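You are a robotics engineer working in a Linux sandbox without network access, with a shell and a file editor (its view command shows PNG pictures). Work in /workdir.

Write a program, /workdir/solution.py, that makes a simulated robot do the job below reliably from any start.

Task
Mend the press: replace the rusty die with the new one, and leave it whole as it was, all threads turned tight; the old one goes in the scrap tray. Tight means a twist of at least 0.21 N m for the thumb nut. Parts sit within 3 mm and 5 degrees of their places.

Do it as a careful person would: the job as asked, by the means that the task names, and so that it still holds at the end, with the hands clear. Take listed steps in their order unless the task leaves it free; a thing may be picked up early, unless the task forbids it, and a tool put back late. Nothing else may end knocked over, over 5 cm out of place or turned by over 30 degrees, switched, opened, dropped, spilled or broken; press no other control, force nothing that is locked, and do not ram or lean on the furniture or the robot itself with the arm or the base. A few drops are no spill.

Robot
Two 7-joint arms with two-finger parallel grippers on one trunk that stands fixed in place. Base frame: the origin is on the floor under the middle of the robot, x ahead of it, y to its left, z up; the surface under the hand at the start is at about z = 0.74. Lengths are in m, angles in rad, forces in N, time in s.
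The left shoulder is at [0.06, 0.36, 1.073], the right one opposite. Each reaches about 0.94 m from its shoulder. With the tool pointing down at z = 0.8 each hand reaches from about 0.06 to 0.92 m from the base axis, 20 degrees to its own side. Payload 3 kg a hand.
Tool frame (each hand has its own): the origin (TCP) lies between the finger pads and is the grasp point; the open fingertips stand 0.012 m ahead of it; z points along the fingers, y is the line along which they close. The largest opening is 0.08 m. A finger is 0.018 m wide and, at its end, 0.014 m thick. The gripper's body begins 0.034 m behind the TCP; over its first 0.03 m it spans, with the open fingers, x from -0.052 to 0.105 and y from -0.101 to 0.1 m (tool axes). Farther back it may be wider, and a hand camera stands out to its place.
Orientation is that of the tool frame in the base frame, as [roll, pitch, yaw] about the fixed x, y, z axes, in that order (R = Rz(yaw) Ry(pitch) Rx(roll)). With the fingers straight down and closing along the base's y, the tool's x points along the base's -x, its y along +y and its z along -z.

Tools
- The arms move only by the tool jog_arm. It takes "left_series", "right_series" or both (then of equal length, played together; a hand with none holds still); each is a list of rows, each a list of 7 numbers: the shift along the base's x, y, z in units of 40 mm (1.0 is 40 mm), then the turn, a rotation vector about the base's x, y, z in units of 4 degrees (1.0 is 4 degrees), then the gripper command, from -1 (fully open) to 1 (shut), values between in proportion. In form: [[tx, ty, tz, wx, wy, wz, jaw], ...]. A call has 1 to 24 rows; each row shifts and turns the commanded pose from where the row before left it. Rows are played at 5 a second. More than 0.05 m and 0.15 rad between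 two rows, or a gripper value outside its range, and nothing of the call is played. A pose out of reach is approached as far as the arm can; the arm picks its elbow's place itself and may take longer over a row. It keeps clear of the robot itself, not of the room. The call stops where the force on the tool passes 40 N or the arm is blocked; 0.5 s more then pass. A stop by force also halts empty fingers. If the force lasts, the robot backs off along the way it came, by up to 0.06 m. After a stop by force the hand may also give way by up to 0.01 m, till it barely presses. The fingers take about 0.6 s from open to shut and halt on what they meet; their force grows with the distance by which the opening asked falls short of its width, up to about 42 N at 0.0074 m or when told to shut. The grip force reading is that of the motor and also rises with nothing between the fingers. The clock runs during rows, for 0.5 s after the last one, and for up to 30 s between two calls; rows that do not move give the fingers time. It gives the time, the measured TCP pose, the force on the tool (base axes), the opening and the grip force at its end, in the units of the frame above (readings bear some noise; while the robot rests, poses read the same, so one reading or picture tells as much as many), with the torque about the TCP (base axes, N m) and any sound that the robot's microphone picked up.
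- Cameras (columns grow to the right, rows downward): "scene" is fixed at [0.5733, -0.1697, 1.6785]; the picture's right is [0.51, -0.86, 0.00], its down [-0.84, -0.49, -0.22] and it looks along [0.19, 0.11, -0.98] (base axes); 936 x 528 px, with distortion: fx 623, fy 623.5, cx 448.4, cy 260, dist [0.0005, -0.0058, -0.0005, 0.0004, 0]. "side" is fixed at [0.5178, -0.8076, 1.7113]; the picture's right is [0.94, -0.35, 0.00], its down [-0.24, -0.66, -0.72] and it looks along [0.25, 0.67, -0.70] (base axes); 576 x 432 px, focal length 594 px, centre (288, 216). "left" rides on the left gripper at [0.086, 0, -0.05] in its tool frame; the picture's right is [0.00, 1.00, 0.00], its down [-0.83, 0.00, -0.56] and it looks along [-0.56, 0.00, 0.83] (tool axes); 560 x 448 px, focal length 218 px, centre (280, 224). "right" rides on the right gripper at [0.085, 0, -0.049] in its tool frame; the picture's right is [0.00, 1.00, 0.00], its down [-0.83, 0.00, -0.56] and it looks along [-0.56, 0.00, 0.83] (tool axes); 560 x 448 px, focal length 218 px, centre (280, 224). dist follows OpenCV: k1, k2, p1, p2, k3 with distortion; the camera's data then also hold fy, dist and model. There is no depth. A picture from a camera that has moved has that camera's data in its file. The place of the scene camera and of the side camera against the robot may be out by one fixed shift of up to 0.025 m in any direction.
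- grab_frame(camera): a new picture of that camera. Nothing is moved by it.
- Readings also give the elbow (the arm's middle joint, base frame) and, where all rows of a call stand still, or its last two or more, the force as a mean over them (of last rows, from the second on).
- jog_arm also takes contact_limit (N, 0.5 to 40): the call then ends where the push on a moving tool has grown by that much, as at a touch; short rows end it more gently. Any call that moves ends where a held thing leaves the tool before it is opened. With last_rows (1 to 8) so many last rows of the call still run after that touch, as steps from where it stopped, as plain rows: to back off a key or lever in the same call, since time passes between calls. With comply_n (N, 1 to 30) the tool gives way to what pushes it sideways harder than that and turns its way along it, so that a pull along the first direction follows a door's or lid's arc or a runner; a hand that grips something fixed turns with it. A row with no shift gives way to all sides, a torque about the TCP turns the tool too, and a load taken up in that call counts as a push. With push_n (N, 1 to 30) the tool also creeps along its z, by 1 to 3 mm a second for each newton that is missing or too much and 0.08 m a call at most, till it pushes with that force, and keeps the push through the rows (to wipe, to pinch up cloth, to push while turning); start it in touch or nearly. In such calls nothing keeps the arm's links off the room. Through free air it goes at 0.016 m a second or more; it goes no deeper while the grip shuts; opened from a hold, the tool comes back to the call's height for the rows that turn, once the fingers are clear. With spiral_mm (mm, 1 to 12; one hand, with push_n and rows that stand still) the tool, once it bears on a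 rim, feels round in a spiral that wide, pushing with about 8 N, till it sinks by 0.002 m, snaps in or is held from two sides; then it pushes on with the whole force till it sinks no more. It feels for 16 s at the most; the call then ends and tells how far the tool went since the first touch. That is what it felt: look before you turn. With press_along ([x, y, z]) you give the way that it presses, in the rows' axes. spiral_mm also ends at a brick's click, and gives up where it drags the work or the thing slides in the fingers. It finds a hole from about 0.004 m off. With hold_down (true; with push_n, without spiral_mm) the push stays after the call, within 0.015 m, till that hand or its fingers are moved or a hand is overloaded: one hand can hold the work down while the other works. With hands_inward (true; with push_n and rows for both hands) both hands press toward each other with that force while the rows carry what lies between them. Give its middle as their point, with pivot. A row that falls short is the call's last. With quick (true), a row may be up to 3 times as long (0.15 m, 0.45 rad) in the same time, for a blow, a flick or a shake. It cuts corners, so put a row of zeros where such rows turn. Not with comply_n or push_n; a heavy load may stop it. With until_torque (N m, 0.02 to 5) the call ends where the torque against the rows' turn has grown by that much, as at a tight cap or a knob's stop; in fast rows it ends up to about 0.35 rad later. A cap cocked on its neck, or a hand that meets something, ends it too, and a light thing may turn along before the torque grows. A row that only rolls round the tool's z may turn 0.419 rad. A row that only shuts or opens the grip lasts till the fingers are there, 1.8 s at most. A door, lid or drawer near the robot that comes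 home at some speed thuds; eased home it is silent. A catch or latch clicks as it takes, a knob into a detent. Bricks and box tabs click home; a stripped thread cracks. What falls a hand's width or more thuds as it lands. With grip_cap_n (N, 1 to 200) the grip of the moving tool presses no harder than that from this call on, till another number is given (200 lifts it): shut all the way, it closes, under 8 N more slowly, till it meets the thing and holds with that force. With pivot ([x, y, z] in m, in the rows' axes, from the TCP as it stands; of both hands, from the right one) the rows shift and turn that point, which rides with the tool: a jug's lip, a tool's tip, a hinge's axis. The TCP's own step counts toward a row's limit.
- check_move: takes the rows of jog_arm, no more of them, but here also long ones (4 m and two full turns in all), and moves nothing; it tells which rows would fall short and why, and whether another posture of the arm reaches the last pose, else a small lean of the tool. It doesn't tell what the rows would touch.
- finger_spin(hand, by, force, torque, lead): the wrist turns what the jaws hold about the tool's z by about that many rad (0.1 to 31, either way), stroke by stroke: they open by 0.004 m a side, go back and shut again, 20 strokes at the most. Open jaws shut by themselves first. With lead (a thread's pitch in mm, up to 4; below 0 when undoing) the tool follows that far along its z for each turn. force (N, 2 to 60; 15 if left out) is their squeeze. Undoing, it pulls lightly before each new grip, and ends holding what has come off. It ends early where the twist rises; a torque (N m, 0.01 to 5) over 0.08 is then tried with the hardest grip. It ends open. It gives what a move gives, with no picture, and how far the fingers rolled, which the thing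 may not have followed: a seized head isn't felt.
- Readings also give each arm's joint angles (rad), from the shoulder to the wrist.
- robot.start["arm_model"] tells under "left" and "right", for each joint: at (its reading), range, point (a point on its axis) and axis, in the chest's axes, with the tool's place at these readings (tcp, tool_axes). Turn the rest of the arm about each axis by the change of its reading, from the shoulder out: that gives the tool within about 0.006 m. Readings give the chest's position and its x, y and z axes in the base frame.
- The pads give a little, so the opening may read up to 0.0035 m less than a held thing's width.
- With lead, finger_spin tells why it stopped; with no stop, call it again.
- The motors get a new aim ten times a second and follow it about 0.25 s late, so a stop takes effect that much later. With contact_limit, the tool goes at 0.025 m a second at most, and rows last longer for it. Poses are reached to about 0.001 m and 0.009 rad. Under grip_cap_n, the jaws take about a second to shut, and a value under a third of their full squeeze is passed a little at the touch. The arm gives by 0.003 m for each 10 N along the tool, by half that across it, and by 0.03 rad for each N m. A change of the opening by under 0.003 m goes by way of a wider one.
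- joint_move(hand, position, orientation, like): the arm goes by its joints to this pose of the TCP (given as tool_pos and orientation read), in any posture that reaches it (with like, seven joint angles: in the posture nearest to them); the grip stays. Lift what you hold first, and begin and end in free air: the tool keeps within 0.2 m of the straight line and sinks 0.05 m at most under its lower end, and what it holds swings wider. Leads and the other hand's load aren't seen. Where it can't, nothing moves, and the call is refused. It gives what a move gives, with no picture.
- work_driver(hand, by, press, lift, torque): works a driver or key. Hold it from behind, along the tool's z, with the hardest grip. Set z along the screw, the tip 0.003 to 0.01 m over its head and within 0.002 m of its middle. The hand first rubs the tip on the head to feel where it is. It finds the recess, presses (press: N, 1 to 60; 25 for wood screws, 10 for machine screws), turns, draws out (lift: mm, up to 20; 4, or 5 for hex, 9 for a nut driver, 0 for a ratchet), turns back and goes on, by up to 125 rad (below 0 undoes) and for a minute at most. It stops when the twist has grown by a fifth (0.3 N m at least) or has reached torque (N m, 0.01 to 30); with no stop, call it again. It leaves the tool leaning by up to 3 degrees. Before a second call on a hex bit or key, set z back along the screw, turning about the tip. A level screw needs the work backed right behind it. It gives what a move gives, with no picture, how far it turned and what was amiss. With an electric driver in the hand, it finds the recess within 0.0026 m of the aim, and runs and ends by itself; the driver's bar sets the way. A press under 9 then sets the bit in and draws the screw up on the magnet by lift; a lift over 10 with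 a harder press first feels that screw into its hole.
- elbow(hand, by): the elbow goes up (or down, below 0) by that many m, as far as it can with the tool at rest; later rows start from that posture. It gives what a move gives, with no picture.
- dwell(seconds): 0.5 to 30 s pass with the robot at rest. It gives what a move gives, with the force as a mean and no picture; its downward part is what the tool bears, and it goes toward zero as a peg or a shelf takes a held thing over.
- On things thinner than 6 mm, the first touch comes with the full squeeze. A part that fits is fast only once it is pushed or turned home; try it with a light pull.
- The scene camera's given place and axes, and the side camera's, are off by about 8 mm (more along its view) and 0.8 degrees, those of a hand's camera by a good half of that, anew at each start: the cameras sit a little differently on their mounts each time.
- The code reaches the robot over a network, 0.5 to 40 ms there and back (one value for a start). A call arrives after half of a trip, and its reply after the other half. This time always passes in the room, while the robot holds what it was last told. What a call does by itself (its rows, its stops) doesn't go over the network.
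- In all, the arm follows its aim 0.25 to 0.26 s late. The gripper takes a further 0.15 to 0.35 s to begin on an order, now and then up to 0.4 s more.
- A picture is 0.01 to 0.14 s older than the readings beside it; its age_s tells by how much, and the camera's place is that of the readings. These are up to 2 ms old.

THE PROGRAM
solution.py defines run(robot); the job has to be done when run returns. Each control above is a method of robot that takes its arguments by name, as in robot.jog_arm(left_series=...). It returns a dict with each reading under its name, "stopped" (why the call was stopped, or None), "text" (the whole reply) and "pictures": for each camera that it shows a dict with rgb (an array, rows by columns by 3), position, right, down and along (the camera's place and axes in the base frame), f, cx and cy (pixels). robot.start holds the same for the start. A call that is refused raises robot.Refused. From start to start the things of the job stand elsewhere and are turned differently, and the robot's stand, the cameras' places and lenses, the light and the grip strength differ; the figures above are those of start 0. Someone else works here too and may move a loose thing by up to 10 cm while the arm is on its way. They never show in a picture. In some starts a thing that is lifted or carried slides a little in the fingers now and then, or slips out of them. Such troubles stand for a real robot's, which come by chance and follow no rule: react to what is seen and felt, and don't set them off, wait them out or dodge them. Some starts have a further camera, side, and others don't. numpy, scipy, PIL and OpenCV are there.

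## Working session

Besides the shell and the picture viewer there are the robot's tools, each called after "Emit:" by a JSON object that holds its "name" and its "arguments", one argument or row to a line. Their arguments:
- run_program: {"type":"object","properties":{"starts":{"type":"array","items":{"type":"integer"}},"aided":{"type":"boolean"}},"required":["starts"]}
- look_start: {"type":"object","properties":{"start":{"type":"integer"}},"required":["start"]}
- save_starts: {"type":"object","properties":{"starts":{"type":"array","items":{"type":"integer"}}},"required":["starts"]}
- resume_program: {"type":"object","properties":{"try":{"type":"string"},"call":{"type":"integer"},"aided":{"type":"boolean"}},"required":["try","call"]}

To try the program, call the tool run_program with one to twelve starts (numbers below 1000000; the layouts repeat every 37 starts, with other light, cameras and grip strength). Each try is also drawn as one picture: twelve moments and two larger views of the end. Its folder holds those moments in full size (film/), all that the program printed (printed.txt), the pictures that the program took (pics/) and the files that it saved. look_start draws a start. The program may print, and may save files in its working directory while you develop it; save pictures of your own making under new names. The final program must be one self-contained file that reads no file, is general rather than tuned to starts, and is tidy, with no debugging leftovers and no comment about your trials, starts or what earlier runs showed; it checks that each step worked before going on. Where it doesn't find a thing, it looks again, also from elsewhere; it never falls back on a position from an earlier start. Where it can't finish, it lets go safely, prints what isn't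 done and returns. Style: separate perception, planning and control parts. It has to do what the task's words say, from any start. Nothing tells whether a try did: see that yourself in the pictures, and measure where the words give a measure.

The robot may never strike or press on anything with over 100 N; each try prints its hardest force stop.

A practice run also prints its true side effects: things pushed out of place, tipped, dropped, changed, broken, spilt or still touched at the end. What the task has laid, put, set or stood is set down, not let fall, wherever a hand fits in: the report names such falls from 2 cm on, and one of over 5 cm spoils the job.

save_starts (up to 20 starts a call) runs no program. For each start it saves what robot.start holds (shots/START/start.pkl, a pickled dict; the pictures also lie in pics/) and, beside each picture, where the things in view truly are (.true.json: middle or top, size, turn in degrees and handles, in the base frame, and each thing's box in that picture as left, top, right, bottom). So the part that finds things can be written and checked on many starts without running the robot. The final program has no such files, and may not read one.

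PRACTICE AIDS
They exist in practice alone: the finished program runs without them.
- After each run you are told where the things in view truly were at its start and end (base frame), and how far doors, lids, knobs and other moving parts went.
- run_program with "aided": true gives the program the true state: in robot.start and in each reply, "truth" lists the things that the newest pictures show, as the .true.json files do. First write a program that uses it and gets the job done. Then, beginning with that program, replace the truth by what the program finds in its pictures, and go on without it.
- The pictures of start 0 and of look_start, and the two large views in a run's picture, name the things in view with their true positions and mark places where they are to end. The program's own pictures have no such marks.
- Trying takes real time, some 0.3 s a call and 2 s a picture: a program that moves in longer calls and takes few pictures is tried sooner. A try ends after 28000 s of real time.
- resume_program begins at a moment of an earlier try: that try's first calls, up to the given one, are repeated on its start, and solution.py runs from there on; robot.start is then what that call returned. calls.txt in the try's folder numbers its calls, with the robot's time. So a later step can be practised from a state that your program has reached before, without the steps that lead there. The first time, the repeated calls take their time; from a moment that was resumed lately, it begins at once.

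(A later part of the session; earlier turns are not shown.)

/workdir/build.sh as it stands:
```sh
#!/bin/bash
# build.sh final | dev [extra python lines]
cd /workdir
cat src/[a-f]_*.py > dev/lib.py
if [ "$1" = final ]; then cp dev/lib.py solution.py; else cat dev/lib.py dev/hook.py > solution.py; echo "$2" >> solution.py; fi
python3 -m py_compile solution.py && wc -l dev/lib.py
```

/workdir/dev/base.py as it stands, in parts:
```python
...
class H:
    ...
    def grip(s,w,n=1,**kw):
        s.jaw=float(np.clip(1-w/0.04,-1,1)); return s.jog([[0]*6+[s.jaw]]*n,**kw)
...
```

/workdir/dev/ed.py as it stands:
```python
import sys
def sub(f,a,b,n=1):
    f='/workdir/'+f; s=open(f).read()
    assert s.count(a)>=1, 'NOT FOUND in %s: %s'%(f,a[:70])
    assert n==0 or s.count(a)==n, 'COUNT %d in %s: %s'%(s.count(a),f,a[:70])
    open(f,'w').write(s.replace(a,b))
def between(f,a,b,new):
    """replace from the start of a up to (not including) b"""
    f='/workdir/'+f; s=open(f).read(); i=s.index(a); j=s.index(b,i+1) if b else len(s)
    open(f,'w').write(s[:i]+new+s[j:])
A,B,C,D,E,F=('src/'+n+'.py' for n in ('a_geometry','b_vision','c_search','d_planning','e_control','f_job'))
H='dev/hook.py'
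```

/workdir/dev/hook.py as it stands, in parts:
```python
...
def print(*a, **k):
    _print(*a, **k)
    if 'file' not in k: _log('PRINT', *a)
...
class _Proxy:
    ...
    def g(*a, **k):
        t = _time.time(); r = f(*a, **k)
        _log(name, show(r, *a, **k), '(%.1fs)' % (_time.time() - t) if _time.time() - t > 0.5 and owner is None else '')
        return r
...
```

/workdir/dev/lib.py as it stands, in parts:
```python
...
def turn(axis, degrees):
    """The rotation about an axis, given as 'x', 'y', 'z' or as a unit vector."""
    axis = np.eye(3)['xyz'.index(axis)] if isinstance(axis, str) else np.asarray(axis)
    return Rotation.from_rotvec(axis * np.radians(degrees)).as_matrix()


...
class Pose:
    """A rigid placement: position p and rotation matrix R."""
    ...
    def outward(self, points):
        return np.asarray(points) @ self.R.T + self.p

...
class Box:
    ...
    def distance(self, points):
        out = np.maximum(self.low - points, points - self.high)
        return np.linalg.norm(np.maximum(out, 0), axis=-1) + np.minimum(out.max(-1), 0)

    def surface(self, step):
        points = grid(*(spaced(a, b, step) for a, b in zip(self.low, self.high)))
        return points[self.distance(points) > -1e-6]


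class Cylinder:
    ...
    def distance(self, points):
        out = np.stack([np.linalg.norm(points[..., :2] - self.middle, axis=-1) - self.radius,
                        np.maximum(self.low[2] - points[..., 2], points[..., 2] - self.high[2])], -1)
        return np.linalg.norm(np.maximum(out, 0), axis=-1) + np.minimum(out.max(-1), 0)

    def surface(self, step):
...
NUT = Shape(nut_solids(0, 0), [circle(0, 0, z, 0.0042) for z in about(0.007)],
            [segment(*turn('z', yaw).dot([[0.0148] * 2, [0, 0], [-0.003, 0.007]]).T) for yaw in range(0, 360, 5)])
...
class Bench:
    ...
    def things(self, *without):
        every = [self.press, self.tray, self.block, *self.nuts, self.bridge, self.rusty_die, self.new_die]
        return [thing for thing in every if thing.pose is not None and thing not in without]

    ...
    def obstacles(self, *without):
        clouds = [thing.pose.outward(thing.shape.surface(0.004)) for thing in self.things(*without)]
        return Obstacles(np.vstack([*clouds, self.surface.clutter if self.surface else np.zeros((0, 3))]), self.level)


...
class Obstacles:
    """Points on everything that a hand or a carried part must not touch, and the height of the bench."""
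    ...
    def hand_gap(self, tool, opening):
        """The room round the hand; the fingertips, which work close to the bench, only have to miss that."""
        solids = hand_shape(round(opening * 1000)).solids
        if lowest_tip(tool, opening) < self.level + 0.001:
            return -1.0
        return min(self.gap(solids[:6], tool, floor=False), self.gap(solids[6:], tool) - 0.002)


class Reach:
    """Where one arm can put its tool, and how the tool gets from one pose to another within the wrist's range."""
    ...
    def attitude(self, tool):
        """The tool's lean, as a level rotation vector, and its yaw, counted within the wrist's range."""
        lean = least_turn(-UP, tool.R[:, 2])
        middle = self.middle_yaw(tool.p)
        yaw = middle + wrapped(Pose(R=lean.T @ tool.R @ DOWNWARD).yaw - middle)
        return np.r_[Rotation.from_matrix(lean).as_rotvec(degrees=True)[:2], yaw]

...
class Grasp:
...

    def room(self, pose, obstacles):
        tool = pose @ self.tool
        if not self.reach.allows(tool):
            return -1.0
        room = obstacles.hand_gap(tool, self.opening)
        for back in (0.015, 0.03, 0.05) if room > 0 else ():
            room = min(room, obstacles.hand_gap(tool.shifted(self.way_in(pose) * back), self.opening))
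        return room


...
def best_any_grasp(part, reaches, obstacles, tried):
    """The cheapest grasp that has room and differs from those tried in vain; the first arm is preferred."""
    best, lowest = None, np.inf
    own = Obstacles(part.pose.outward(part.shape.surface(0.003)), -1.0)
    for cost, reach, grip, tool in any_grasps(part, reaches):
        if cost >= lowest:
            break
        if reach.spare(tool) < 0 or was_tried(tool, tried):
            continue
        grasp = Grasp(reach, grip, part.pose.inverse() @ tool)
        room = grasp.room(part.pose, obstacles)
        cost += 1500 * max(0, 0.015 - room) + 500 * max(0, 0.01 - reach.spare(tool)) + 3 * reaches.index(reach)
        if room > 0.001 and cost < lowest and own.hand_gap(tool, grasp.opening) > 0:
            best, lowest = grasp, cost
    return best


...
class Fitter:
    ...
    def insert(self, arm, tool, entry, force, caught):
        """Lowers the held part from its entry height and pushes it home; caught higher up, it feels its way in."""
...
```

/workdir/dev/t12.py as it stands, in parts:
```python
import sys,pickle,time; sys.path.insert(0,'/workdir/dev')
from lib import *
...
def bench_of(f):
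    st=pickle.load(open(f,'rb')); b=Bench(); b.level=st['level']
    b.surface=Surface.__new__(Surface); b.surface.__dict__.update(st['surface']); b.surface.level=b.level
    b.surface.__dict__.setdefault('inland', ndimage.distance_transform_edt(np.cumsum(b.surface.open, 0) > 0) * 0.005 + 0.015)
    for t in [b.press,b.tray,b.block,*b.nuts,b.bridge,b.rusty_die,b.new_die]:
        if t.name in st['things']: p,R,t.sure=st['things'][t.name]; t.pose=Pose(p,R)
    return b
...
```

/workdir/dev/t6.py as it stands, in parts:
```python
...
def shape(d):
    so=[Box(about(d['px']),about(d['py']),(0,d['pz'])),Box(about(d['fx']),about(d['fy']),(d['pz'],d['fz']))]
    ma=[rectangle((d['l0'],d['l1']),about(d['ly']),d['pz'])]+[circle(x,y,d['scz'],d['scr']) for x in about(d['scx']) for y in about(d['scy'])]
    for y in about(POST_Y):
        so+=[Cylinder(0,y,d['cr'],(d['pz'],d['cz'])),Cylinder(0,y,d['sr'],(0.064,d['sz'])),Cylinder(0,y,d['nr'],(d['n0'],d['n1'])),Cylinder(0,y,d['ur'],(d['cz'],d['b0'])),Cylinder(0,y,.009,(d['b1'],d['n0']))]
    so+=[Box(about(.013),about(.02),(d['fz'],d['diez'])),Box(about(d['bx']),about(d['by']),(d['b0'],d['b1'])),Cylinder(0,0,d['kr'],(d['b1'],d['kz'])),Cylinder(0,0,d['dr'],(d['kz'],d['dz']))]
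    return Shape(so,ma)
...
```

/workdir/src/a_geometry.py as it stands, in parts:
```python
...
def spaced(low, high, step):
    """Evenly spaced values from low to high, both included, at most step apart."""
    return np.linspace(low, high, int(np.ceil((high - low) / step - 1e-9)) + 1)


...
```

```bash
cd /workdir && cat dev/t12.py | head -20; cat dev/t27.py; cp dev/lib.py dev/lib_old.py; cat > /tmp/e4.py <<'EOF'
import sys
sys.path.insert(0,'/workdir/dev')
from ed import *
sub(D, "if room > 0.001 and cost < lowest and own.hand_gap(tool, grasp.opening) > 0:", "if room > 0.001 and cost < lowest and grasp.room(part.pose, own) > 0.0015:")
EOF
python3 /tmp/e4.py; ./build.sh dev
cat > dev/t42.py <<'EOF'
from t12 import *
import lib_old, multiprocessing as mp
R=[Reach('left'),Reach('right')]
def one(k):
    rng=np.random.default_rng(k)
    b=bench_of('/workdir/runs/042_start183/state0133.pkl'); b.nuts[1].pose=Pose([0.7244,0.2058,0.7467])
    part=[b.bridge,b.bridge,b.new_die,b.nuts[0]][k%4]
    if k==0: part.pose=Pose([0.7047,0.1521,0.7609],turn('z',97.3)@turn('y',102.7))
    else:
        while True:
            Rr=turn('z',rng.uniform(0,360))@part.rests[rng.integers(len(part.rests))]
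            p=np.array([rng.uniform(0.63,0.83),rng.uniform(-.35,.35),b.level-(part.shape.surface(0.003)@Rr[2]).min()])
            part.pose=Pose(p,Rr); pts=part.pose.outward(part.shape.surface(0.003))
            if min(x.distance(pts) for x in b.things(part))>0: break
    s='%2d %-9s %s tilt %3.0f '%(k,part.name[-9:],part.pose.p[:2].round(2),part.pose.tilt)
    own=Obstacles(part.pose.outward(part.shape.surface(0.003)),-1.0)
    for f in (lib_old.best_any_grasp,best_any_grasp):
        if f is not best_any_grasp: lib_old.NUT=NUT
        t0=time.time(); g=f(part,R,b.obstacles(part),[])
        s+=' | '+('none' if not g else '%s w%.0f att %-18s own %.1f'%(g.reach.side[0],g.grip.width*1000,g.reach.attitude(part.pose@g.tool).round(),1000*g.room(part.pose,own)))+' %.0fs'%(time.time()-t0)
    return s
if __name__=='__main__':
    with mp.Pool(2) as p:
        for s in p.imap(one,range(int(sys.argv[1]),int(sys.argv[2]))): print(s,flush=True)
EOF
cd dev; OMP_NUM_THREADS=1 python3 t42.py 0 72
```

```text
import sys,pickle,time; sys.path.insert(0,'/workdir/dev')
from lib import *
np.set_printoptions(precision=4,suppress=True)
def bench_of(f):
    st=pickle.load(open(f,'rb')); b=Bench(); b.level=st['level']
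    b.surface=Surface.__new__(Surface); b.surface.__dict__.update(st['surface']); b.surface.level=b.level
    b.surface.__dict__.setdefault('inland', ndimage.distance_transform_edt(np.cumsum(b.surface.open, 0) > 0) * 0.005 + 0.015)
    for t in [b.press,b.tray,b.block,*b.nuts,b.bridge,b.rusty_die,b.new_die]:
        if t.name in st['things']: p,R,t.sure=st['things'][t.name]; t.pose=Pose(p,R)
    return b
if __name__=='__main__':
  R=[Reach('left'),Reach('right')]
  b=bench_of('/workdir/runs/020_start28/state0182.pkl'); b.new_die.pose=Pose([0.9218,-0.1156,0.7528],turn('z',-33))
  b2=bench_of('/workdir/runs/020_start5/state0266.pkl'); print(b2.nuts[0].pose.p,b2.nuts[0].pose.tilt, b2.nuts[0].pose.R[:,2])
  for b,p in ((b,b.new_die),(b2,b2.nuts[0])):
    t=time.time(); r=dragging(p,R,b.obstacles(p)); print(time.time()-t)
    if r: print(r[0].side,r[1].p,r[0].attitude(r[1]),r[0].spare(r[1]),r[2].p-r[1].p)
  import glob
  for f in sorted(glob.glob('/workdir/runs/020_start*/state002*.pkl')):
    b=bench_of(f)
from t12 import *
import glob, multiprocessing as mp
R=[Reach('left'),Reach('right')]
def one(k):
    rng=np.random.default_rng(k)
    run=['036_start154','036_start155','036_start156'][k%3]
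    b=bench_of(sorted(glob.glob(f'/workdir/runs/{run}/state*.pkl'))[1]); nut=b.nuts[1]
    b.nuts[0].pose=b.bridge.pose=None
    if k==0: nut.pose=Pose(*pickle.load(open('/workdir/ev/nut154.pkl','rb')))
    else:
        while True:
            t=rng.choice([0,90,180]); Rr=turn('z',rng.uniform(0,360))@turn('x',t)
            pose=b.press.pose@Pose([rng.uniform(0.02,.047),rng.uniform(0,.097),0.012+(0.0148 if t==90 else 0.007)],Rr)
            pts=pose.outward(NUT.surface(0.003)); pts=pts[pts[:,2]>b.level+0.0135]
            if min(x.shape.distance(x.pose.inward(pts)).min() for x in b.things(nut))>0: break
        nut.pose=pose
    t0=time.time(); g=best_any_grasp(nut,R[::-1],b.obstacles(nut),[]); s='%d rel %s tilt %.0f axis %s '%(k,b.press.pose.inward(nut.pose.p)[:2].round(3),nut.pose.tilt,nut.pose.R[:2,2].round(1))
    if g: return s+'grasp %s w %.3f att %s room %.4f %.0fs'%(g.reach.side,g.grip.width,g.reach.attitude(nut.pose@g.tool).round(),g.room(nut.pose,b.obstacles(nut)),time.time()-t0)
    d=dragging(nut,R,b.obstacles(nut),[])
    return s+('DRAG %s by %s'%(d[0].attitude(d[1]).round(),(d[2].p-d[1].p).round(3)) if d else 'NOTHING')+' %.0fs'%(time.time()-t0)
if __name__=='__main__':
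    with mp.Pool(2) as p:
        for s in p.imap(one,map(int,sys.argv[1:])): print(s,flush=True)
2123 dev/lib.py
 0 bridge    [0.7  0.15] tilt 103  | l w27 att [-25.  -3. -83.]   own 2.3 0s | l w27 att [-25.  -3. -83.]   own 2.3 0s
 1 bridge    [0.66 0.31] tilt 106  | l w27 att [  1. -20.   4.]   own 0.4 0s | l w27 att [  2. -25.   4.]   own 1.9 0s
 2 new die   [ 0.79 -0.29] tilt   0  | r w26 att [0. 0. 4.]         own 6.0 0s | r w26 att [0. 0. 4.]         own 6.0 0s
 3 thumb nut [ 0.65 -0.08] tilt 180  | l w30 att [-13. -21. -32.]   own 6.2 2s | l w30 att [-13. -21. -32.]   own 6.2 2s
 4 bridge    [ 0.83 -0.29] tilt 153  | r w42 att [ 5. -2. 70.]      own 0.3 0s | r w42 att [ 0. -0. 70.]      own 4.4 1s
 5 bridge    [ 0.73 -0.15] tilt   0  | r w27 att [  0.   0. -70.]   own 6.1 0s | r w27 att [  0.   0. -70.]   own 6.1 0s
 6 new die   [ 0.7  -0.09] tilt  90  | l w26 att [-19.  -5. -91.]   own 2.9 1s | l w26 att [-19.  -5. -91.]   own 2.9 1s
 7 thumb nut [ 0.79 -0.19] tilt 180  | r w30 att [24. -6. 75.]      own 6.2 1s | r w30 att [24. -6. 75.]      own 6.2 1s
 8 bridge    [ 0.73 -0.18] tilt   0  | r w42 att [ 0.  0. 44.]      own 4.8 0s | r w42 att [ 0.  0. 44.]      own 4.8 0s
 9 bridge    [0.63 0.23] tilt   0  | l w42 att [  0.   0. -67.]   own 3.0 0s | l w42 att [  0.   0. -67.]   own 3.0 0s
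10 new die   [ 0.8  -0.25] tilt  90  | r w40 att [  3.  10. 164.]   own 6.0 0s | r w40 att [  3.  10. 164.]   own 6.0 0s
11 thumb nut [ 0.75 -0.33] tilt 180  | r w30 att [25.  1. 91.]      own 6.2 1s | r w30 att [25.  1. 91.]      own 6.2 2s
12 bridge    [ 0.67 -0.22] tilt 153  | r w42 att [ -0.   5. 180.]   own 0.3 1s | r w42 att [  0.  -0. 180.]   own 4.4 1s
13 bridge    [ 0.73 -0.27] tilt 106  | r w27 att [ 18.   8. 114.]   own 0.4 0s | r w27 att [ 23.  10. 114.]   own 1.9 0s
14 new die   [0.74 0.17] tilt 180  | l w26 att [ -6. -29. -12.]   own 6.0 0s | l w26 att [ -6. -29. -12.]   own 6.0 0s
15 thumb nut [ 0.7  -0.32] tilt 180  | r w30 att [-25.  -4. -81.]   own 6.2 1s | r w30 att [-25.  -4. -81.]   own 6.2 2s
16 bridge    [ 0.65 -0.11] tilt 153  | l w42 att [ -5.  -2. -66.]   own 0.3 1s | l w42 att [  0.  -0. -66.]   own 4.4 1s
17 bridge    [ 0.63 -0.17] tilt   0  | l w42 att [  0.   0. -50.]   own 3.0 0s | l w42 att [  0.   0. -50.]   own 3.0 0s
18 new die   [ 0.69 -0.29] tilt   0  | r w26 att [ 0.  0. 54.]      own 6.0 0s | r w26 att [ 0.  0. 54.]      own 6.0 0s
19 thumb nut [ 0.68 -0.31] tilt  90  | r w30 att [-39.  22.  61.]   own 6.2 1s | r w30 att [-39.  22.  61.]   own 6.2 1s
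20 bridge    [ 0.64 -0.28] tilt  90  | l w27 att [-14. -21. -33.]   own 5.5 0s | l w27 att [-14. -21. -33.]   own 5.5 0s
21 bridge    [ 0.77 -0.29] tilt  72  | r w27 att [ 25.   5. 101.]   own 5.0 0s | r w27 att [ 25.   5. 101.]   own 5.0 0s
22 new die   [0.65 0.11] tilt  90  | l w26 att [ -13.   15. -153.] own 2.1 0s | l w26 att [ -13.   15. -153.] own 2.1 0s
23 thumb nut [ 0.66 -0.27] tilt  90  | r w30 att [ -9. -23. -20.]   own 6.2 1s | r w30 att [ -9. -23. -20.]   own 6.2 1s
24 bridge    [ 0.82 -0.33] tilt 106  | r w27 att [-11. -17. -32.]   own 0.4 0s | r w27 att [-13. -21. -32.]   own 1.9 0s
25 bridge    [ 0.67 -0.09] tilt 153  | l w42 att [   3.    4. -212.] own 0.3 1s | l w42 att [   0.   -0. -212.] own 4.4 1s
26 new die   [0.64 0.15] tilt  90  | l w26 att [-30.   2. -93.]   own 6.0 0s | l w26 att [-30.   2. -93.]   own 6.0 0s
27 thumb nut [ 0.65 -0.12] tilt   0  | l w30 att [   0.    0. -199.] own 6.2 1s | l w30 att [   0.    0. -199.] own 6.2 1s
28 bridge    [ 0.78 -0.33] tilt  72  | r w27 att [ 20.  15. 127.]   own 5.0 0s | r w27 att [ 20.  15. 127.]   own 5.0 0s
29 bridge    [ 0.63 -0.07] tilt  90  | l w27 att [  -7.    7. -133.] own 6.1 0s | l w27 att [  -7.    7. -133.] own 6.1 0s
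30 new die   [0.65 0.06] tilt 180  | l w26 att [ -2. -25.  -5.]   own 6.0 0s | l w26 att [ -2. -25.  -5.]   own 6.0 0s
31 thumb nut [ 0.64 -0.31] tilt   0  | r w30 att [  0.   0. 154.]   own 6.2 1s | r w30 att [  0.   0. 154.]   own 6.2 1s
32 bridge    [ 0.71 -0.24] tilt   0  | r w42 att [ 0.  0. 57.]      own 3.0 0s | r w42 att [ 0.  0. 57.]      own 3.0 0s
33 bridge    [ 0.65 -0.11] tilt  72  | r w27 att [ -6.  19. 198.]   own 5.0 0s | r w27 att [ -6.  19. 198.]   own 5.0 0s
34 new die   [0.68 0.11] tilt   0  | l w40 att [ 0. -5.  1.]      own 6.0 0s | l w40 att [ 0. -5.  1.]      own 6.0 0s
35 thumb nut [ 0.63 -0.03] tilt  90  | r w30 att [ 25.  -0. 128.]   own 6.2 1s | r w30 att [ 25.  -0. 128.]   own 6.2 1s
36 bridge    [ 0.66 -0.12] tilt  72  | r w27 att [ 21.  21. 135.]   own 5.2 0s | r w27 att [ 21.  21. 135.]   own 5.2 0s
37 bridge    [0.65 0.24] tilt   0  | l w42 att [  0.   0. -67.]   own 3.0 0s | l w42 att [  0.   0. -67.]   own 3.0 0s
38 new die   [0.64 0.23] tilt   0  | l w26 att [   0.    0. -114.] own 6.0 0s | l w26 att [   0.    0. -114.] own 6.0 0s
39 thumb nut [ 0.66 -0.14] tilt   0  | l w30 att [  0.   0. -89.]   own 6.2 1s | l w30 att [  0.   0. -89.]   own 6.2 1s
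40 bridge    [ 0.82 -0.31] tilt   0  | r w42 att [  0.   0. 173.]   own 3.0 0s | r w42 att [  0.   0. 173.]   own 3.0 0s
41 bridge    [0.66 0.23] tilt 153  | l w42 att [ 5. -1. 73.]      own 0.3 1s | l w42 att [ 0. -0. 73.]      own 4.4 1s
42 new die   [0.83 0.18] tilt  90  | l w40 att [   0.   -0. -146.] own 6.0 0s | l w40 att [   0.   -0. -146.] own 6.0 0s
43 thumb nut [0.63 0.24] tilt  90  | l w30 att [-14. -20. -35.]   own 6.2 1s | l w30 att [-14. -20. -35.]   own 6.2 1s
44 bridge    [0.71 0.33] tilt 153  | l w42 att [-22. -21. -46.]   own 6.0 2s | l w42 att [-22. -21. -46.]   own 6.0 2s
45 bridge    [ 0.64 -0.31] tilt  90  | r w27 att [ 18. -17.  47.]   own 5.5 0s | r w27 att [ 18. -17.  47.]   own 5.5 0s
46 new die   [0.68 0.09] tilt   0  | l w40 att [  0.   0. -34.]   own 6.0 1s | l w40 att [  0.   0. -34.]   own 6.0 1s
47 thumb nut [ 0.72 -0.28] tilt  90  | r w30 att [ -1. -25.  -3.]   own 6.2 1s | r w30 att [ -1. -25.  -3.]   own 6.2 1s
48 bridge    [ 0.67 -0.28] tilt 106  | r w27 att [  3. -20.  10.]   own 0.4 0s | r w27 att [  4. -25.  10.]   own 1.9 0s
49 bridge    [0.63 0.19] tilt  90  | l w27 att [ 21. -14.  56.]   own 5.5 0s | l w27 att [ 21. -14.  56.]   own 5.5 0s
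50 new die   [0.74 0.33] tilt  90  | l w26 att [  7. -29.  13.]   own 6.0 0s | l w26 att [  7. -29.  13.]   own 6.0 0s
51 thumb nut [ 0.68 -0.19] tilt 180  | l w30 att [ -2. -25.  -6.]   own 6.2 2s | l w30 att [ -2. -25.  -6.]   own 6.2 2s
52 bridge    [ 0.73 -0.35] tilt  72  | r w27 att [ 17. -19.  42.]   own 5.0 0s | r w27 att [ 17. -19.  42.]   own 5.0 0s
53 bridge    [0.7 0.3] tilt 106  | l w27 att [  -1.   20. -176.] own 0.4 0s | l w27 att [  -2.   25. -176.] own 1.9 0s
54 new die   [0.65 0.05] tilt  90  | l w40 att [-31.  -7. -97.]   own 2.7 0s | l w40 att [-31.  -7. -97.]   own 2.7 0s
55 thumb nut [ 0.67 -0.19] tilt 180  | l w30 att [-24.  -6. -75.]   own 6.2 2s | l w30 att [-24.  -6. -75.]   own 6.2 2s
56 bridge    [0.83 0.16] tilt  72  | l w27 att [ 13. -14.  80.]   own 2.0 0s | l w27 att [ 13. -14.  80.]   own 2.0 0s
57 bridge    [ 0.7  -0.22] tilt 153  | r w42 att [-1. -5. -9.]      own 0.3 1s | r w42 att [ 0. -0. -9.]      own 4.4 1s
58 new die   [ 0.68 -0.2 ] tilt  90  | r w26 att [ -9.  23. 201.]   own 6.0 0s | r w26 att [ -9.  23. 201.]   own 6.0 0s
59 thumb nut [ 0.65 -0.09] tilt 180  | l w30 att [  7. -24.  17.]   own 6.2 2s | l w30 att [  7. -24.  17.]   own 6.2 2s
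60 bridge    [0.64 0.34] tilt  72  | l w27 att [-22. -11. -63.]   own 5.0 0s | l w27 att [-22. -11. -63.]   own 5.0 0s
61 bridge    [0.63 0.31] tilt  90  | l w27 att [-6. 45.  7.]      own 5.0 0s | l w27 att [-6. 45.  7.]      own 5.0 0s
62 new die   [ 0.79 -0.15] tilt  90  | r w26 att [-23. -19. -51.]   own 6.0 0s | r w26 att [-23. -19. -51.]   own 6.0 0s
63 thumb nut [0.67 0.  ] tilt 180  | l w30 att [ 20. -16.  52.]   own 6.2 2s | l w30 att [ 20. -16.  52.]   own 6.2 2s
64 bridge    [ 0.64 -0.13] tilt 153  | r w42 att [ 5. -2. 70.]      own 0.3 0s | r w42 att [ 0. -0. 70.]      own 4.4 1s
65 bridge    [ 0.7  -0.19] tilt  90  | r w27 att [ -3.  10. 197.]   own 6.1 0s | r w27 att [ -3.  10. 197.]   own 6.1 0s
66 new die   [0.64 0.09] tilt  90  | l w40 att [ 12.  22. -27.]   own 6.0 1s | l w40 att [ 12.  22. -27.]   own 6.0 1s
67 thumb nut [ 0.73 -0.14] tilt  90  | r w30 att [-25.  -2.  56.]   own 6.2 1s | r w30 att [-25.  -2.  56.]   own 6.2 1s
68 bridge    [ 0.77 -0.26] tilt 153  | r w42 att [ 5. -1. 81.]      own 0.3 0s | r w42 att [ 0. -0. 81.]      own 4.4 1s
69 bridge    [0.82 0.16] tilt   0  | l w27 att [   0.    0. -106.] own 6.1 0s | l w27 att [   0.    0. -106.] own 6.1 0s
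70 new die   [0.69 0.33] tilt  90  | l w40 att [-17. -18. -43.]   own 6.0 0s | l w40 att [-17. -18. -43.]   own 6.0 0s
71 thumb nut [0.64 0.02] tilt  90  | l w30 att [  6.  19. -16.]   own 6.2 3s | l w30 att [  6.  19. -16.]   own 6.2 3s
```

```bash
cd /workdir && cat > /tmp/e5.py <<'EOF'
import sys
sys.path.insert(0,'/workdir/dev')
from ed import *
sub(D, """    def room(self, pose, obstacles):
        tool = pose @ self.tool
""", """    def room(self, pose, obstacles, step=0.017):
        \"\"\"The least room round the hand on its way in.\"\"\"
        tool = pose @ self.tool
""")
sub(D, "for back in (0.015, 0.03, 0.05) if room > 0 else ():", "for back in spaced(0, 0.05, step)[1:] if room > 0 else ():")
sub(D, """        if room > 0.001 and cost < lowest and grasp.room(part.pose, own) > 0.0015:
            best, lowest = grasp, cost
""", """        if room > 0.001 and cost < lowest:
            leeway = grasp.room(part.pose, own, 0.003)
            cost += 8000 * max(0, 0.003 - leeway)
            if leeway > 0.0005 and cost < lowest:
                best, lowest = grasp, cost
""")
EOF
python3 /tmp/e5.py; ./build.sh dev; cd dev; sed -i 's/g.room(part.pose,own))/Grasp(g.reach,g.grip,g.tool).room(part.pose,own,0.002))/; s/own %.1f/h %.3f own %.1f/; s/\.round(),1000\*/.round(),g.tool.p[2],1000*/' t42.py; OMP_NUM_THREADS=1 python3 t42.py 0 72 | awk -F'|' '{a=$2; b=$3; sub(/ [0-9]+s *$/,"",a); sub(/ [0-9]+s *$/,"",b); if (a!=b) print}'
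```

```text
2127 dev/lib.py
 1 bridge    [0.66 0.31] tilt 106  | l w27 att [  1. -20.   4.]   h 0.018 own -0.2 0s | l w27 att [  1. -20.   4.]   h 0.024 own 5.0 0s
 4 bridge    [ 0.83 -0.29] tilt 153  | r w42 att [ 5. -2. 70.]      h -0.013 own 0.3 0s | r w42 att [ 0. -0. 70.]      h -0.013 own 4.4 1s
 6 new die   [ 0.7  -0.09] tilt  90  | l w26 att [-19.  -5. -91.]   h 0.005 own 2.1 1s | l w26 att [ -5.  -1. -91.]   h 0.001 own 2.6 1s
12 bridge    [ 0.67 -0.22] tilt 153  | r w42 att [ -0.   5. 180.]   h -0.013 own 0.3 1s | r w42 att [  0.  -0. 180.]   h -0.013 own 4.4 1s
13 bridge    [ 0.73 -0.27] tilt 106  | r w27 att [ 18.   8. 114.]   h 0.018 own -0.2 0s | r w27 att [ 18.   8. 114.]   h 0.024 own 5.0 1s
16 bridge    [ 0.65 -0.11] tilt 153  | l w42 att [ -5.  -2. -66.]   h -0.013 own 0.3 1s | l w42 att [  0.  -0. -66.]   h -0.013 own 4.4 1s
22 new die   [0.65 0.11] tilt  90  | l w26 att [ -13.   15. -153.] h 0.004 own 2.1 0s | l w26 att [ -10.   11. -138.] h 0.004 own 6.0 1s
24 bridge    [ 0.82 -0.33] tilt 106  | r w27 att [-11. -17. -32.]   h 0.018 own -0.2 0s | r w27 att [-11. -17. -32.]   h 0.024 own 5.0 1s
25 bridge    [ 0.67 -0.09] tilt 153  | l w42 att [   3.    4. -212.] h -0.014 own 0.3 1s | l w42 att [   0.   -0. -212.] h -0.013 own 4.4 1s
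41 bridge    [0.66 0.23] tilt 153  | l w42 att [ 5. -1. 73.]      h -0.013 own 0.3 1s | l w42 att [ 0. -0. 73.]      h -0.013 own 4.4 1s
48 bridge    [ 0.67 -0.28] tilt 106  | r w27 att [  3. -20.  10.]   h 0.018 own -0.2 0s | r w27 att [  3. -20.  10.]   h 0.024 own 5.0 0s
53 bridge    [0.7 0.3] tilt 106  | l w27 att [  -1.   20. -176.] h 0.018 own -0.2 0s | l w27 att [  -1.   20. -176.] h 0.024 own 5.0 0s
56 bridge    [0.83 0.16] tilt  72  | l w27 att [ 13. -14.  80.]   h 0.020 own 2.0 0s | l w27 att [  8. -13.  80.]   h 0.020 own 2.6 0s
57 bridge    [ 0.7  -0.22] tilt 153  | r w42 att [-1. -5. -9.]      h -0.013 own 0.3 1s | r w42 att [ 0. -0. -9.]      h -0.013 own 4.4 1s
64 bridge    [ 0.64 -0.13] tilt 153  | r w42 att [ 5. -2. 70.]      h -0.013 own 0.3 1s | r w42 att [ 0. -0. 70.]      h -0.013 own 4.4 1s
68 bridge    [ 0.77 -0.26] tilt 153  | r w42 att [ 5. -1. 81.]      h -0.013 own 0.3 0s | r w42 att [ 0. -0. 81.]      h -0.013 own 4.4 1s
```

```bash
cd /workdir && sed -i 's/cost += 8000 \* max(0, 0.003 - leeway)/cost += 7000 * max(0, 0.0045 - leeway)/' src/d_planning.py; ./build.sh dev; cd dev;  OMP_NUM_THREADS=1 python3 t42.py 0 48 | awk -F'|' '{a=$2; b=$3; sub(/ [0-9]+s *$/,"",a); sub(/ [0-9]+s *$/,"",b); if (a!=b || NR==1) print}'; cd ..; ./build.sh dev "RESUME='/workdir/runs/042_start183/state0133.pkl'; STAGES=[3,6,7,8]
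def EXPERIMENT(job):
    b=job.bench; b.bridge.pose=Pose([0.70,0.2,0.80]); b.bridge.sure=False; job.crew.arms['left'].asked=0.0; job.crew.arms['left'].width=0.042
    job.recover(); job.run()"
```

```text
2127 dev/lib.py
 0 bridge    [0.7  0.15] tilt 103  | l w27 att [-25.  -3. -83.]   h 0.019 own 0.5 0s | l w27 att [-25.  -3. -83.]   h 0.025 own 5.9 1s
 1 bridge    [0.66 0.31] tilt 106  | l w27 att [  1. -20.   4.]   h 0.018 own -0.2 0s | l w27 att [  1. -20.   4.]   h 0.024 own 5.0 0s
 4 bridge    [ 0.83 -0.29] tilt 153  | r w42 att [ 5. -2. 70.]      h -0.013 own 0.3 1s | r w42 att [ 0. -0. 70.]      h -0.013 own 4.4 1s
 6 new die   [ 0.7  -0.09] tilt  90  | l w26 att [-19.  -5. -91.]   h 0.005 own 2.1 1s | l w26 att [  0.  -0. -76.]   h 0.000 own 6.0 2s
 9 bridge    [0.63 0.23] tilt   0  | l w42 att [  0.   0. -67.]   h 0.004 own 3.0 0s | l w42 att [  0.   0. -67.]   h 0.006 own 4.8 0s
12 bridge    [ 0.67 -0.22] tilt 153  | r w42 att [ -0.   5. 180.]   h -0.013 own 0.3 1s | r w42 att [  0.  -0. 180.]   h -0.013 own 4.4 1s
13 bridge    [ 0.73 -0.27] tilt 106  | r w27 att [ 18.   8. 114.]   h 0.018 own -0.2 0s | r w27 att [ 18.   8. 114.]   h 0.024 own 5.0 1s
16 bridge    [ 0.65 -0.11] tilt 153  | l w42 att [ -5.  -2. -66.]   h -0.013 own 0.3 1s | l w42 att [  0.  -0. -66.]   h -0.013 own 4.4 1s
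17 bridge    [ 0.63 -0.17] tilt   0  | l w42 att [  0.   0. -50.]   h 0.004 own 3.0 0s | l w42 att [  0.   0. -50.]   h 0.006 own 4.8 0s
22 new die   [0.65 0.11] tilt  90  | l w26 att [ -13.   15. -153.] h 0.004 own 2.1 0s | l w26 att [ -10.   11. -138.] h 0.004 own 6.0 1s
24 bridge    [ 0.82 -0.33] tilt 106  | r w27 att [-11. -17. -32.]   h 0.018 own -0.2 0s | r w27 att [-11. -17. -32.]   h 0.024 own 5.0 1s
25 bridge    [ 0.67 -0.09] tilt 153  | l w42 att [   3.    4. -212.] h -0.014 own 0.3 1s | l w42 att [   0.   -0. -212.] h -0.013 own 4.4 1s
32 bridge    [ 0.71 -0.24] tilt   0  | r w42 att [ 0.  0. 57.]      h 0.004 own 3.0 0s | r w42 att [ 0.  0. 57.]      h 0.006 own 4.8 0s
37 bridge    [0.65 0.24] tilt   0  | l w42 att [  0.   0. -67.]   h 0.004 own 3.0 0s | l w42 att [  0.   0. -67.]   h 0.006 own 4.8 0s
40 bridge    [ 0.82 -0.31] tilt   0  | r w42 att [  0.   0. 173.]   h 0.004 own 3.0 0s | r w42 att [  0.   0. 173.]   h 0.006 own 4.8 0s
41 bridge    [0.66 0.23] tilt 153  | l w42 att [ 5. -1. 73.]      h -0.013 own 0.3 1s | l w42 att [ 0. -0. 73.]      h -0.013 own 4.4 1s
2127 dev/lib.py
```

Emit:
{"name": "resume_program", "arguments": {
  "try": "042_start183",
  "call": 140,
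  "aided": true
}}

```text
start 183: the program ran to its end; ended at 470 s after 97 calls; force stops 0; side effects: none; picture: runs/044_start183/film.png
truly, at the start (base frame, m): new die middle [0.825, -0.153, 0.771], turned 55.0 degrees; punch bridge middle [0.768, 0.035, 0.807], turned -90.0 degrees; thumb nut middle [0.768, 0.093, 0.815], turned -90.0 degrees; thumb nut middle [0.768, -0.023, 0.815], turned -90.0 degrees; rusty die middle [0.768, 0.035, 0.765], turned -90.0 degrees; former scrap top [0.828, 0.305, 0.744], turned -90.0 degrees; scrap tray middle [0.828, 0.305, 0.756], turned -90.0 degrees
truly, at the end (base frame, m): new die middle [0.768, 0.035, 0.765], turned 90.0 degrees; punch bridge middle [0.768, 0.035, 0.807], turned -90.0 degrees; thumb nut middle [0.724, 0.206, 0.747], turned -15.0 degrees; thumb nut middle [0.72, -0.13, 0.747], turned -64.0 degrees; rusty die middle [0.828, 0.305, 0.757], turned -90.0 degrees; former scrap top [0.83, 0.305, 0.744], turned -91.0 degrees; scrap tray middle [0.83, 0.305, 0.756], turned -91.0 degrees
Done: the new die is in, both nuts are tight, and the rusty die is in the scrap tray.
```

```bash
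cd /workdir && ./build.sh dev "STRESS=0.5" && df -h /workdir | tail -1
```

```text
2127 dev/lib.py
/dev/vda        252G  5.9G   76G   8% /
```

Emit:
{"name": "run_program", "arguments": {
  "starts": [187,188,189,190,191,192,193,194,195,196,197,198],
  "aided": true
}}

```text
start 187: the program ran to its end; ended at 639 s after 321 calls; force stops 0; side effects: none; picture: runs/045_start187/film.png
truly, at the start (base frame, m): new die middle [0.742, -0.233, 0.771], turned -89.0 degrees; punch bridge middle [0.768, 0.035, 0.807], turned -90.0 degrees; thumb nut middle [0.768, 0.093, 0.815], turned -90.0 degrees; thumb nut middle [0.768, -0.023, 0.815], turned -90.0 degrees; rusty die middle [0.768, 0.035, 0.765], turned -90.0 degrees; former scrap top [0.828, 0.305, 0.744], turned -90.0 degrees; scrap tray middle [0.828, 0.305, 0.756], turned -90.0 degrees; kitting block middle [0.767, -0.195, 0.749], turned -98.0 degrees
truly, at the end (base frame, m): new die middle [0.768, 0.035, 0.765], turned -90.0 degrees; punch bridge middle [0.768, 0.035, 0.807], turned -90.0 degrees; thumb nut middle [0.706, 0.2, 0.747], turned -19.0 degrees; thumb nut middle [0.887, -0.003, 0.747], turned -150.0 degrees; rusty die middle [0.829, 0.307, 0.757], turned -90.0 degrees; former scrap top [0.828, 0.305, 0.744], turned -90.0 degrees; scrap tray middle [0.828, 0.305, 0.756], turned -90.0 degrees
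Trouble: the right thumb nut slipped out of the fingers.
Trouble: the new die slipped out of the fingers.
Trouble: the bridge slipped out of the fingers.
Trouble: the right thumb nut lay where no hand could take it.
Trouble: the right thumb nut lay where no hand could take it.
Trouble: the right thumb nut lay where no hand could take it.
Trouble: the right thumb nut lay where no hand could take it.
Trouble: the right thumb nut lay where no hand could take it.
Trouble: the right thumb nut lay where no hand could take it.
Trouble: the right thumb nut lay where no hand could take it.
Trouble: the right thumb nut lay where no hand could take it.
Trouble: the right thumb nut lay where no hand could take it.
Trouble: the right thumb nut lay where no hand could take it.
Trouble: the right thumb nut lay where no hand could take it.
Trouble: the right thumb nut lay where no hand could take it.
Stopped: the same stage went wrong again and again. Not done: screw the right thumb nut on tight; screw the left thumb nut on tight.

start 188: the program ran to its end; ended at 748 s after 415 calls; force stops 0; side effects: none; picture: runs/045_start188/film.png
truly, at the start (base frame, m): new die middle [0.726, -0.265, 0.753], turned -34.0 degrees; punch bridge middle [0.768, -0.115, 0.807], turned -90.0 degrees; thumb nut middle [0.768, -0.057, 0.815], turned -90.0 degrees; thumb nut middle [0.768, -0.173, 0.815], turned -90.0 degrees; rusty die middle [0.768, -0.115, 0.765], turned -90.0 degrees; former scrap top [0.828, 0.155, 0.744], turned -90.0 degrees
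truly, at the end (base frame, m): new die middle [0.768, -0.116, 0.765], turned 90.0 degrees; punch bridge middle [0.768, -0.116, 0.807], turned -90.0 degrees; thumb nut middle [0.768, -0.057, 0.815], turned -82.0 degrees; thumb nut middle [0.768, -0.173, 0.815], turned -89.0 degrees; rusty die middle [0.825, 0.155, 0.757], turned -90.0 degrees; former scrap top [0.828, 0.155, 0.744], turned -90.0 degrees; kitting block middle [0.818, -0.365, 0.749], turned -90.0 degrees
Trouble: the right thumb nut slipped out of the fingers.
Trouble: the bridge slipped out of the fingers.
Done: the new die is in, both nuts are tight, and the rusty die is in the scrap tray.

start 189: the program ran to its end; ended at 704 s after 367 calls; force stops 0; side effects: none; picture: runs/045_start189/film.png
truly, at the start (base frame, m): new die middle [0.676, -0.063, 0.753], turned 25.0 degrees; punch bridge middle [0.768, 0.035, 0.807], turned -90.0 degrees; thumb nut middle [0.768, 0.093, 0.815], turned -90.0 degrees; thumb nut middle [0.768, -0.023, 0.815], turned -90.0 degrees; rusty die middle [0.768, 0.035, 0.765], turned -90.0 degrees; former scrap top [0.828, 0.305, 0.744], turned -90.0 degrees; kitting block middle [0.818, -0.215, 0.749], turned -90.0 degrees
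truly, at the end (base frame, m): new die middle [0.768, 0.034, 0.765], turned -90.0 degrees; punch bridge middle [0.768, 0.034, 0.807], turned -90.0 degrees; thumb nut middle [0.768, 0.093, 0.815], turned -21.0 degrees; thumb nut middle [0.768, -0.023, 0.815], turned -35.0 degrees; rusty die middle [0.83, 0.303, 0.757], turned -90.0 degrees; former scrap top [0.828, 0.305, 0.744], turned -90.0 degrees; scrap tray middle [0.828, 0.305, 0.756], turned -90.0 degrees
Trouble: the left thumb nut slipped out of the fingers.
Trouble: the bridge slipped out of the fingers.
Trouble: the new die slipped out of the fingers.
Done: the new die is in, both nuts are tight, and the rusty die is in the scrap tray.

start 190: the program ran to its end; ended at 887 s after 502 calls; force stops 0; side effects: none; picture: runs/045_start190/film.png
truly, at the start (base frame, m): new die middle [0.862, 0.002, 0.753], turned 91.0 degrees; punch bridge middle [0.768, -0.065, 0.807], turned -90.0 degrees; thumb nut middle [0.768, -0.007, 0.815], turned -90.0 degrees; thumb nut middle [0.768, -0.123, 0.815], turned -90.0 degrees; rusty die middle [0.768, -0.065, 0.765], turned -90.0 degrees; former scrap top [0.828, 0.205, 0.744], turned -90.0 degrees; kitting block middle [0.818, -0.315, 0.749], turned -90.0 degrees; scrap tray middle [0.828, 0.205, 0.756], turned -90.0 degrees
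truly, at the end (base frame, m): new die middle [0.768, -0.066, 0.765], turned 90.0 degrees; punch bridge middle [0.768, -0.066, 0.807], turned -90.0 degrees; thumb nut middle [0.768, -0.007, 0.815], turned -149.0 degrees; thumb nut middle [0.768, -0.123, 0.815], turned -100.0 degrees; rusty die middle [0.83, 0.205, 0.757], turned -91.0 degrees; former scrap top [0.828, 0.205, 0.744], turned -90.0 degrees; kitting block middle [0.818, -0.315, 0.749], turned -90.0 degrees
Trouble: the left thumb nut slipped out of the fingers.
Trouble: the bridge slipped out of the fingers.
Trouble: the rusty die slipped out of the fingers.
Trouble: the rusty die slipped out of the fingers.
Trouble: the new die slipped out of the fingers.
Trouble: the new die slipped out of the fingers.
Done: the new die is in, both nuts are tight, and the rusty die is in the scrap tray.

start 191: the program ran to its end; ended at 809 s after 421 calls; force stops 0; side effects: none; picture: runs/045_start191/film.png
truly, at the start (base frame, m): new die middle [0.876, -0.146, 0.753], turned 53.0 degrees; punch bridge middle [0.768, -0.115, 0.807], turned -90.0 degrees; thumb nut middle [0.768, -0.057, 0.815], turned -90.0 degrees; thumb nut middle [0.768, -0.173, 0.815], turned -90.0 degrees; rusty die middle [0.768, -0.115, 0.765], turned -90.0 degrees; former scrap top [0.828, 0.155, 0.744], turned -90.0 degrees
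truly, at the end (base frame, m): new die middle [0.768, -0.115, 0.765], turned 90.0 degrees; punch bridge middle [0.768, -0.115, 0.807], turned -90.0 degrees; thumb nut middle [0.768, -0.057, 0.815], turned -137.0 degrees; thumb nut middle [0.768, -0.173, 0.815], turned -143.0 degrees; rusty die middle [0.822, 0.154, 0.757], turned 90.0 degrees; former scrap top [0.828, 0.155, 0.744], turned -90.0 degrees; kitting block middle [0.818, -0.365, 0.749], turned -90.0 degrees
Trouble: the rusty die slipped out of the fingers.
Trouble: the new die slipped out of the fingers.
Trouble: the bridge slipped out of the fingers.
Trouble: the right thumb nut is not where it was.
Done: the new die is in, both nuts are tight, and the rusty die is in the scrap tray.

start 192: the program ran to its end; ended at 663 s after 352 calls; force stops 0; side effects: none; picture: runs/045_start192/film.png
truly, at the start (base frame, m): new die middle [0.693, -0.142, 0.753], turned 30.0 degrees; punch bridge middle [0.768, 0.035, 0.807], turned -90.0 degrees; thumb nut middle [0.768, 0.093, 0.815], turned -90.0 degrees; thumb nut middle [0.768, -0.023, 0.815], turned -90.0 degrees; rusty die middle [0.768, 0.035, 0.765], turned -90.0 degrees; former scrap top [0.828, 0.305, 0.744], turned -90.0 degrees; scrap tray middle [0.828, 0.305, 0.756], turned -90.0 degrees; kitting block middle [0.818, -0.215, 0.749], turned -90.0 degrees
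truly, at the end (base frame, m): new die middle [0.768, 0.035, 0.765], turned -90.0 degrees; punch bridge middle [0.768, 0.035, 0.807], turned -90.0 degrees; thumb nut middle [0.768, 0.093, 0.815], turned -41.0 degrees; thumb nut middle [0.768, -0.023, 0.815], turned -71.0 degrees; rusty die middle [0.829, 0.305, 0.757], turned -90.0 degrees; former scrap top [0.828, 0.305, 0.744], turned -90.0 degrees; scrap tray middle [0.828, 0.305, 0.756], turned -90.0 degrees
Trouble: the right thumb nut slipped out of the fingers.
Trouble: the bridge slipped out of the fingers.
Done: the new die is in, both nuts are tight, and the rusty die is in the scrap tray.

start 193: the program ran to its end; ended at 746 s after 404 calls; force stops 0; side effects: none; picture: runs/045_start193/film.png
truly, at the start (base frame, m): new die middle [0.8, -0.148, 0.753], turned 13.0 degrees; punch bridge middle [0.768, -0.015, 0.807], turned -90.0 degrees; thumb nut middle [0.768, 0.043, 0.815], turned -90.0 degrees; thumb nut middle [0.768, -0.073, 0.815], turned -90.0 degrees; rusty die middle [0.768, -0.015, 0.765], turned -90.0 degrees; former scrap top [0.828, 0.255, 0.744], turned -90.0 degrees; scrap tray middle [0.828, 0.255, 0.756], turned -90.0 degrees
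truly, at the end (base frame, m): new die middle [0.768, -0.015, 0.765], turned -90.0 degrees; punch bridge middle [0.768, -0.015, 0.807], turned -90.0 degrees; thumb nut middle [0.768, 0.043, 0.815], turned -21.0 degrees; thumb nut middle [0.768, -0.073, 0.815], turned -44.0 degrees; rusty die middle [0.828, 0.254, 0.757], turned -90.0 degrees; former scrap top [0.828, 0.255, 0.744], turned -90.0 degrees
Trouble: the left thumb nut slipped out of the fingers.
Trouble: the bridge slipped out of the fingers.
Trouble: the rusty die slipped out of the fingers.
Done: the new die is in, both nuts are tight, and the rusty die is in the scrap tray.

start 194: the program ran to its end; ended at 881 s after 451 calls; force stops 0; side effects: none; picture: runs/045_start194/film.png
truly, at the start (base frame, m): new die middle [0.671, -0.03, 0.753], turned -122.0 degrees; punch bridge middle [0.768, 0.035, 0.807], turned -90.0 degrees; thumb nut middle [0.768, 0.093, 0.815], turned -90.0 degrees; thumb nut middle [0.768, -0.023, 0.815], turned -90.0 degrees; rusty die middle [0.768, 0.035, 0.765], turned -90.0 degrees; former scrap top [0.828, 0.305, 0.744], turned -90.0 degrees; kitting block middle [0.818, -0.215, 0.749], turned -90.0 degrees
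truly, at the end (base frame, m): new die middle [0.768, 0.035, 0.765], turned -90.0 degrees; punch bridge middle [0.768, 0.034, 0.807], turned -90.0 degrees; thumb nut middle [0.768, 0.093, 0.815], turned -153.0 degrees; thumb nut middle [0.768, -0.023, 0.815], turned -89.0 degrees; rusty die middle [0.827, 0.307, 0.757], turned -90.0 degrees; former scrap top [0.828, 0.308, 0.744], turned -90.0 degrees; scrap tray middle [0.828, 0.308, 0.756], turned -90.0 degrees
Trouble: the left thumb nut slipped out of the fingers.
Trouble: the bridge slipped out of the fingers.
Trouble: the new die slipped out of the fingers.
Trouble: the new die slipped out of the fingers.
Trouble: the bridge slipped out of the fingers.
Done: the new die is in, both nuts are tight, and the rusty die is in the scrap tray.

start 195: the program ran to its end; ended at 997 s after 494 calls; force stops 0; side effects: none; picture: runs/045_start195/film.png
truly, at the start (base frame, m): new die middle [0.718, -0.231, 0.753], turned -98.0 degrees; punch bridge middle [0.768, -0.065, 0.807], turned -90.0 degrees; thumb nut middle [0.768, -0.007, 0.815], turned -90.0 degrees; thumb nut middle [0.768, -0.123, 0.815], turned -90.0 degrees; rusty die middle [0.768, -0.065, 0.765], turned -90.0 degrees; former scrap top [0.828, 0.205, 0.744], turned -90.0 degrees; kitting block middle [0.818, -0.315, 0.749], turned -90.0 degrees; scrap tray middle [0.828, 0.205, 0.756], turned -90.0 degrees
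truly, at the end (base frame, m): new die middle [0.768, -0.065, 0.765], turned -90.0 degrees; punch bridge middle [0.768, -0.065, 0.807], turned -90.0 degrees; thumb nut middle [0.768, -0.007, 0.815], turned -13.0 degrees; thumb nut middle [0.768, -0.123, 0.815], turned -57.0 degrees; rusty die middle [0.826, 0.207, 0.757], turned -156.0 degrees; former scrap top [0.828, 0.205, 0.744], turned -90.0 degrees; kitting block middle [0.818, -0.315, 0.749], turned -90.0 degrees
Trouble: the left thumb nut slipped out of the fingers.
Trouble: the rusty die slipped out of the fingers.
Trouble: the new die slipped out of the fingers.
Done: the new die is in, both nuts are tight, and the rusty die is in the scrap tray.

start 196: the program ran to its end; ended at 736 s after 349 calls; force stops 0; side effects: former nut1 is still touched; picture: runs/045_start196/film.png
truly, at the start (base frame, m): new die middle [0.746, -0.08, 0.753], turned -129.0 degrees; punch bridge middle [0.768, 0.085, 0.807], turned -90.0 degrees; thumb nut middle [0.768, 0.143, 0.815], turned -90.0 degrees; thumb nut middle [0.768, 0.027, 0.815], turned -90.0 degrees; rusty die middle [0.768, 0.085, 0.765], turned -90.0 degrees; former scrap top [0.828, 0.355, 0.744], turned -90.0 degrees; kitting block middle [0.818, -0.165, 0.749], turned -90.0 degrees
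truly, at the end (base frame, m): new die middle [0.768, 0.085, 0.765], turned 90.0 degrees; punch bridge middle [0.768, 0.085, 0.807], turned -90.0 degrees; thumb nut middle [0.708, 0.328, 0.747], turned -37.0 degrees; rusty die middle [0.829, 0.356, 0.757], turned -90.0 degrees; former scrap top [0.828, 0.355, 0.744], turned -90.0 degrees; scrap tray middle [0.828, 0.355, 0.756], turned -90.0 degrees
Trouble: the new die slipped out of the fingers.
Trouble: the bridge slipped out of the fingers.
Trouble: the right thumb nut slipped out of the fingers.
Stopped: the right thumb nut is not to be seen. Not done: screw the right thumb nut on tight; screw the left thumb nut on tight.

start 197: the program ran to its end; ended at 852 s after 479 calls; force stops 0; side effects: none; picture: runs/045_start197/film.png
truly, at the start (base frame, m): new die middle [0.699, -0.224, 0.753], turned 46.0 degrees; punch bridge middle [0.768, -0.015, 0.807], turned -90.0 degrees; thumb nut middle [0.768, 0.043, 0.815], turned -90.0 degrees; thumb nut middle [0.768, -0.073, 0.815], turned -90.0 degrees; rusty die middle [0.768, -0.015, 0.765], turned -90.0 degrees; former scrap top [0.828, 0.255, 0.744], turned -90.0 degrees; scrap tray middle [0.828, 0.255, 0.756], turned -90.0 degrees; kitting block middle [0.818, -0.265, 0.749], turned -90.0 degrees
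truly, at the end (base frame, m): new die middle [0.768, -0.016, 0.765], turned -90.0 degrees; punch bridge middle [0.768, -0.015, 0.807], turned -90.0 degrees; thumb nut middle [0.768, 0.043, 0.815], turned -51.0 degrees; thumb nut middle [0.768, -0.073, 0.815], turned 165.0 degrees; rusty die middle [0.829, 0.257, 0.757], turned -97.0 degrees; former scrap top [0.828, 0.255, 0.744], turned -90.0 degrees
Trouble: the left thumb nut slipped out of the fingers.
Trouble: the rusty die is not where it was.
Trouble: the rusty die slipped out of the fingers.
Trouble: the new die slipped out of the fingers.
Done: the new die is in, both nuts are tight, and the rusty die is in the scrap tray.

start 198: the program ran to its end; ended at 806 s after 439 calls; force stops 0; side effects: none; picture: runs/045_start198/film.png
truly, at the start (base frame, m): new die middle [0.859, -0.068, 0.753], turned -164.0 degrees; punch bridge middle [0.768, 0.035, 0.807], turned -90.0 degrees; thumb nut middle [0.768, 0.093, 0.815], turned -90.0 degrees; thumb nut middle [0.768, -0.023, 0.815], turned -90.0 degrees; rusty die middle [0.768, 0.035, 0.765], turned -90.0 degrees; former scrap top [0.828, 0.305, 0.744], turned -90.0 degrees
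truly, at the end (base frame, m): new die middle [0.768, 0.035, 0.765], turned 90.0 degrees; punch bridge middle [0.768, 0.035, 0.807], turned -90.0 degrees; thumb nut middle [0.768, 0.093, 0.815], turned 55.0 degrees; thumb nut middle [0.768, -0.023, 0.815], turned -151.0 degrees; rusty die middle [0.829, 0.305, 0.757], turned -90.0 degrees; former scrap top [0.828, 0.305, 0.744], turned -90.0 degrees; scrap tray middle [0.828, 0.305, 0.756], turned -90.0 degrees
Trouble: the bridge slipped out of the fingers.
Trouble: the left thumb nut is not where it was.
Trouble: the left thumb nut slipped out of the fingers.
Done: the new die is in, both nuts are tight, and the rusty die is in the scrap tray.
```

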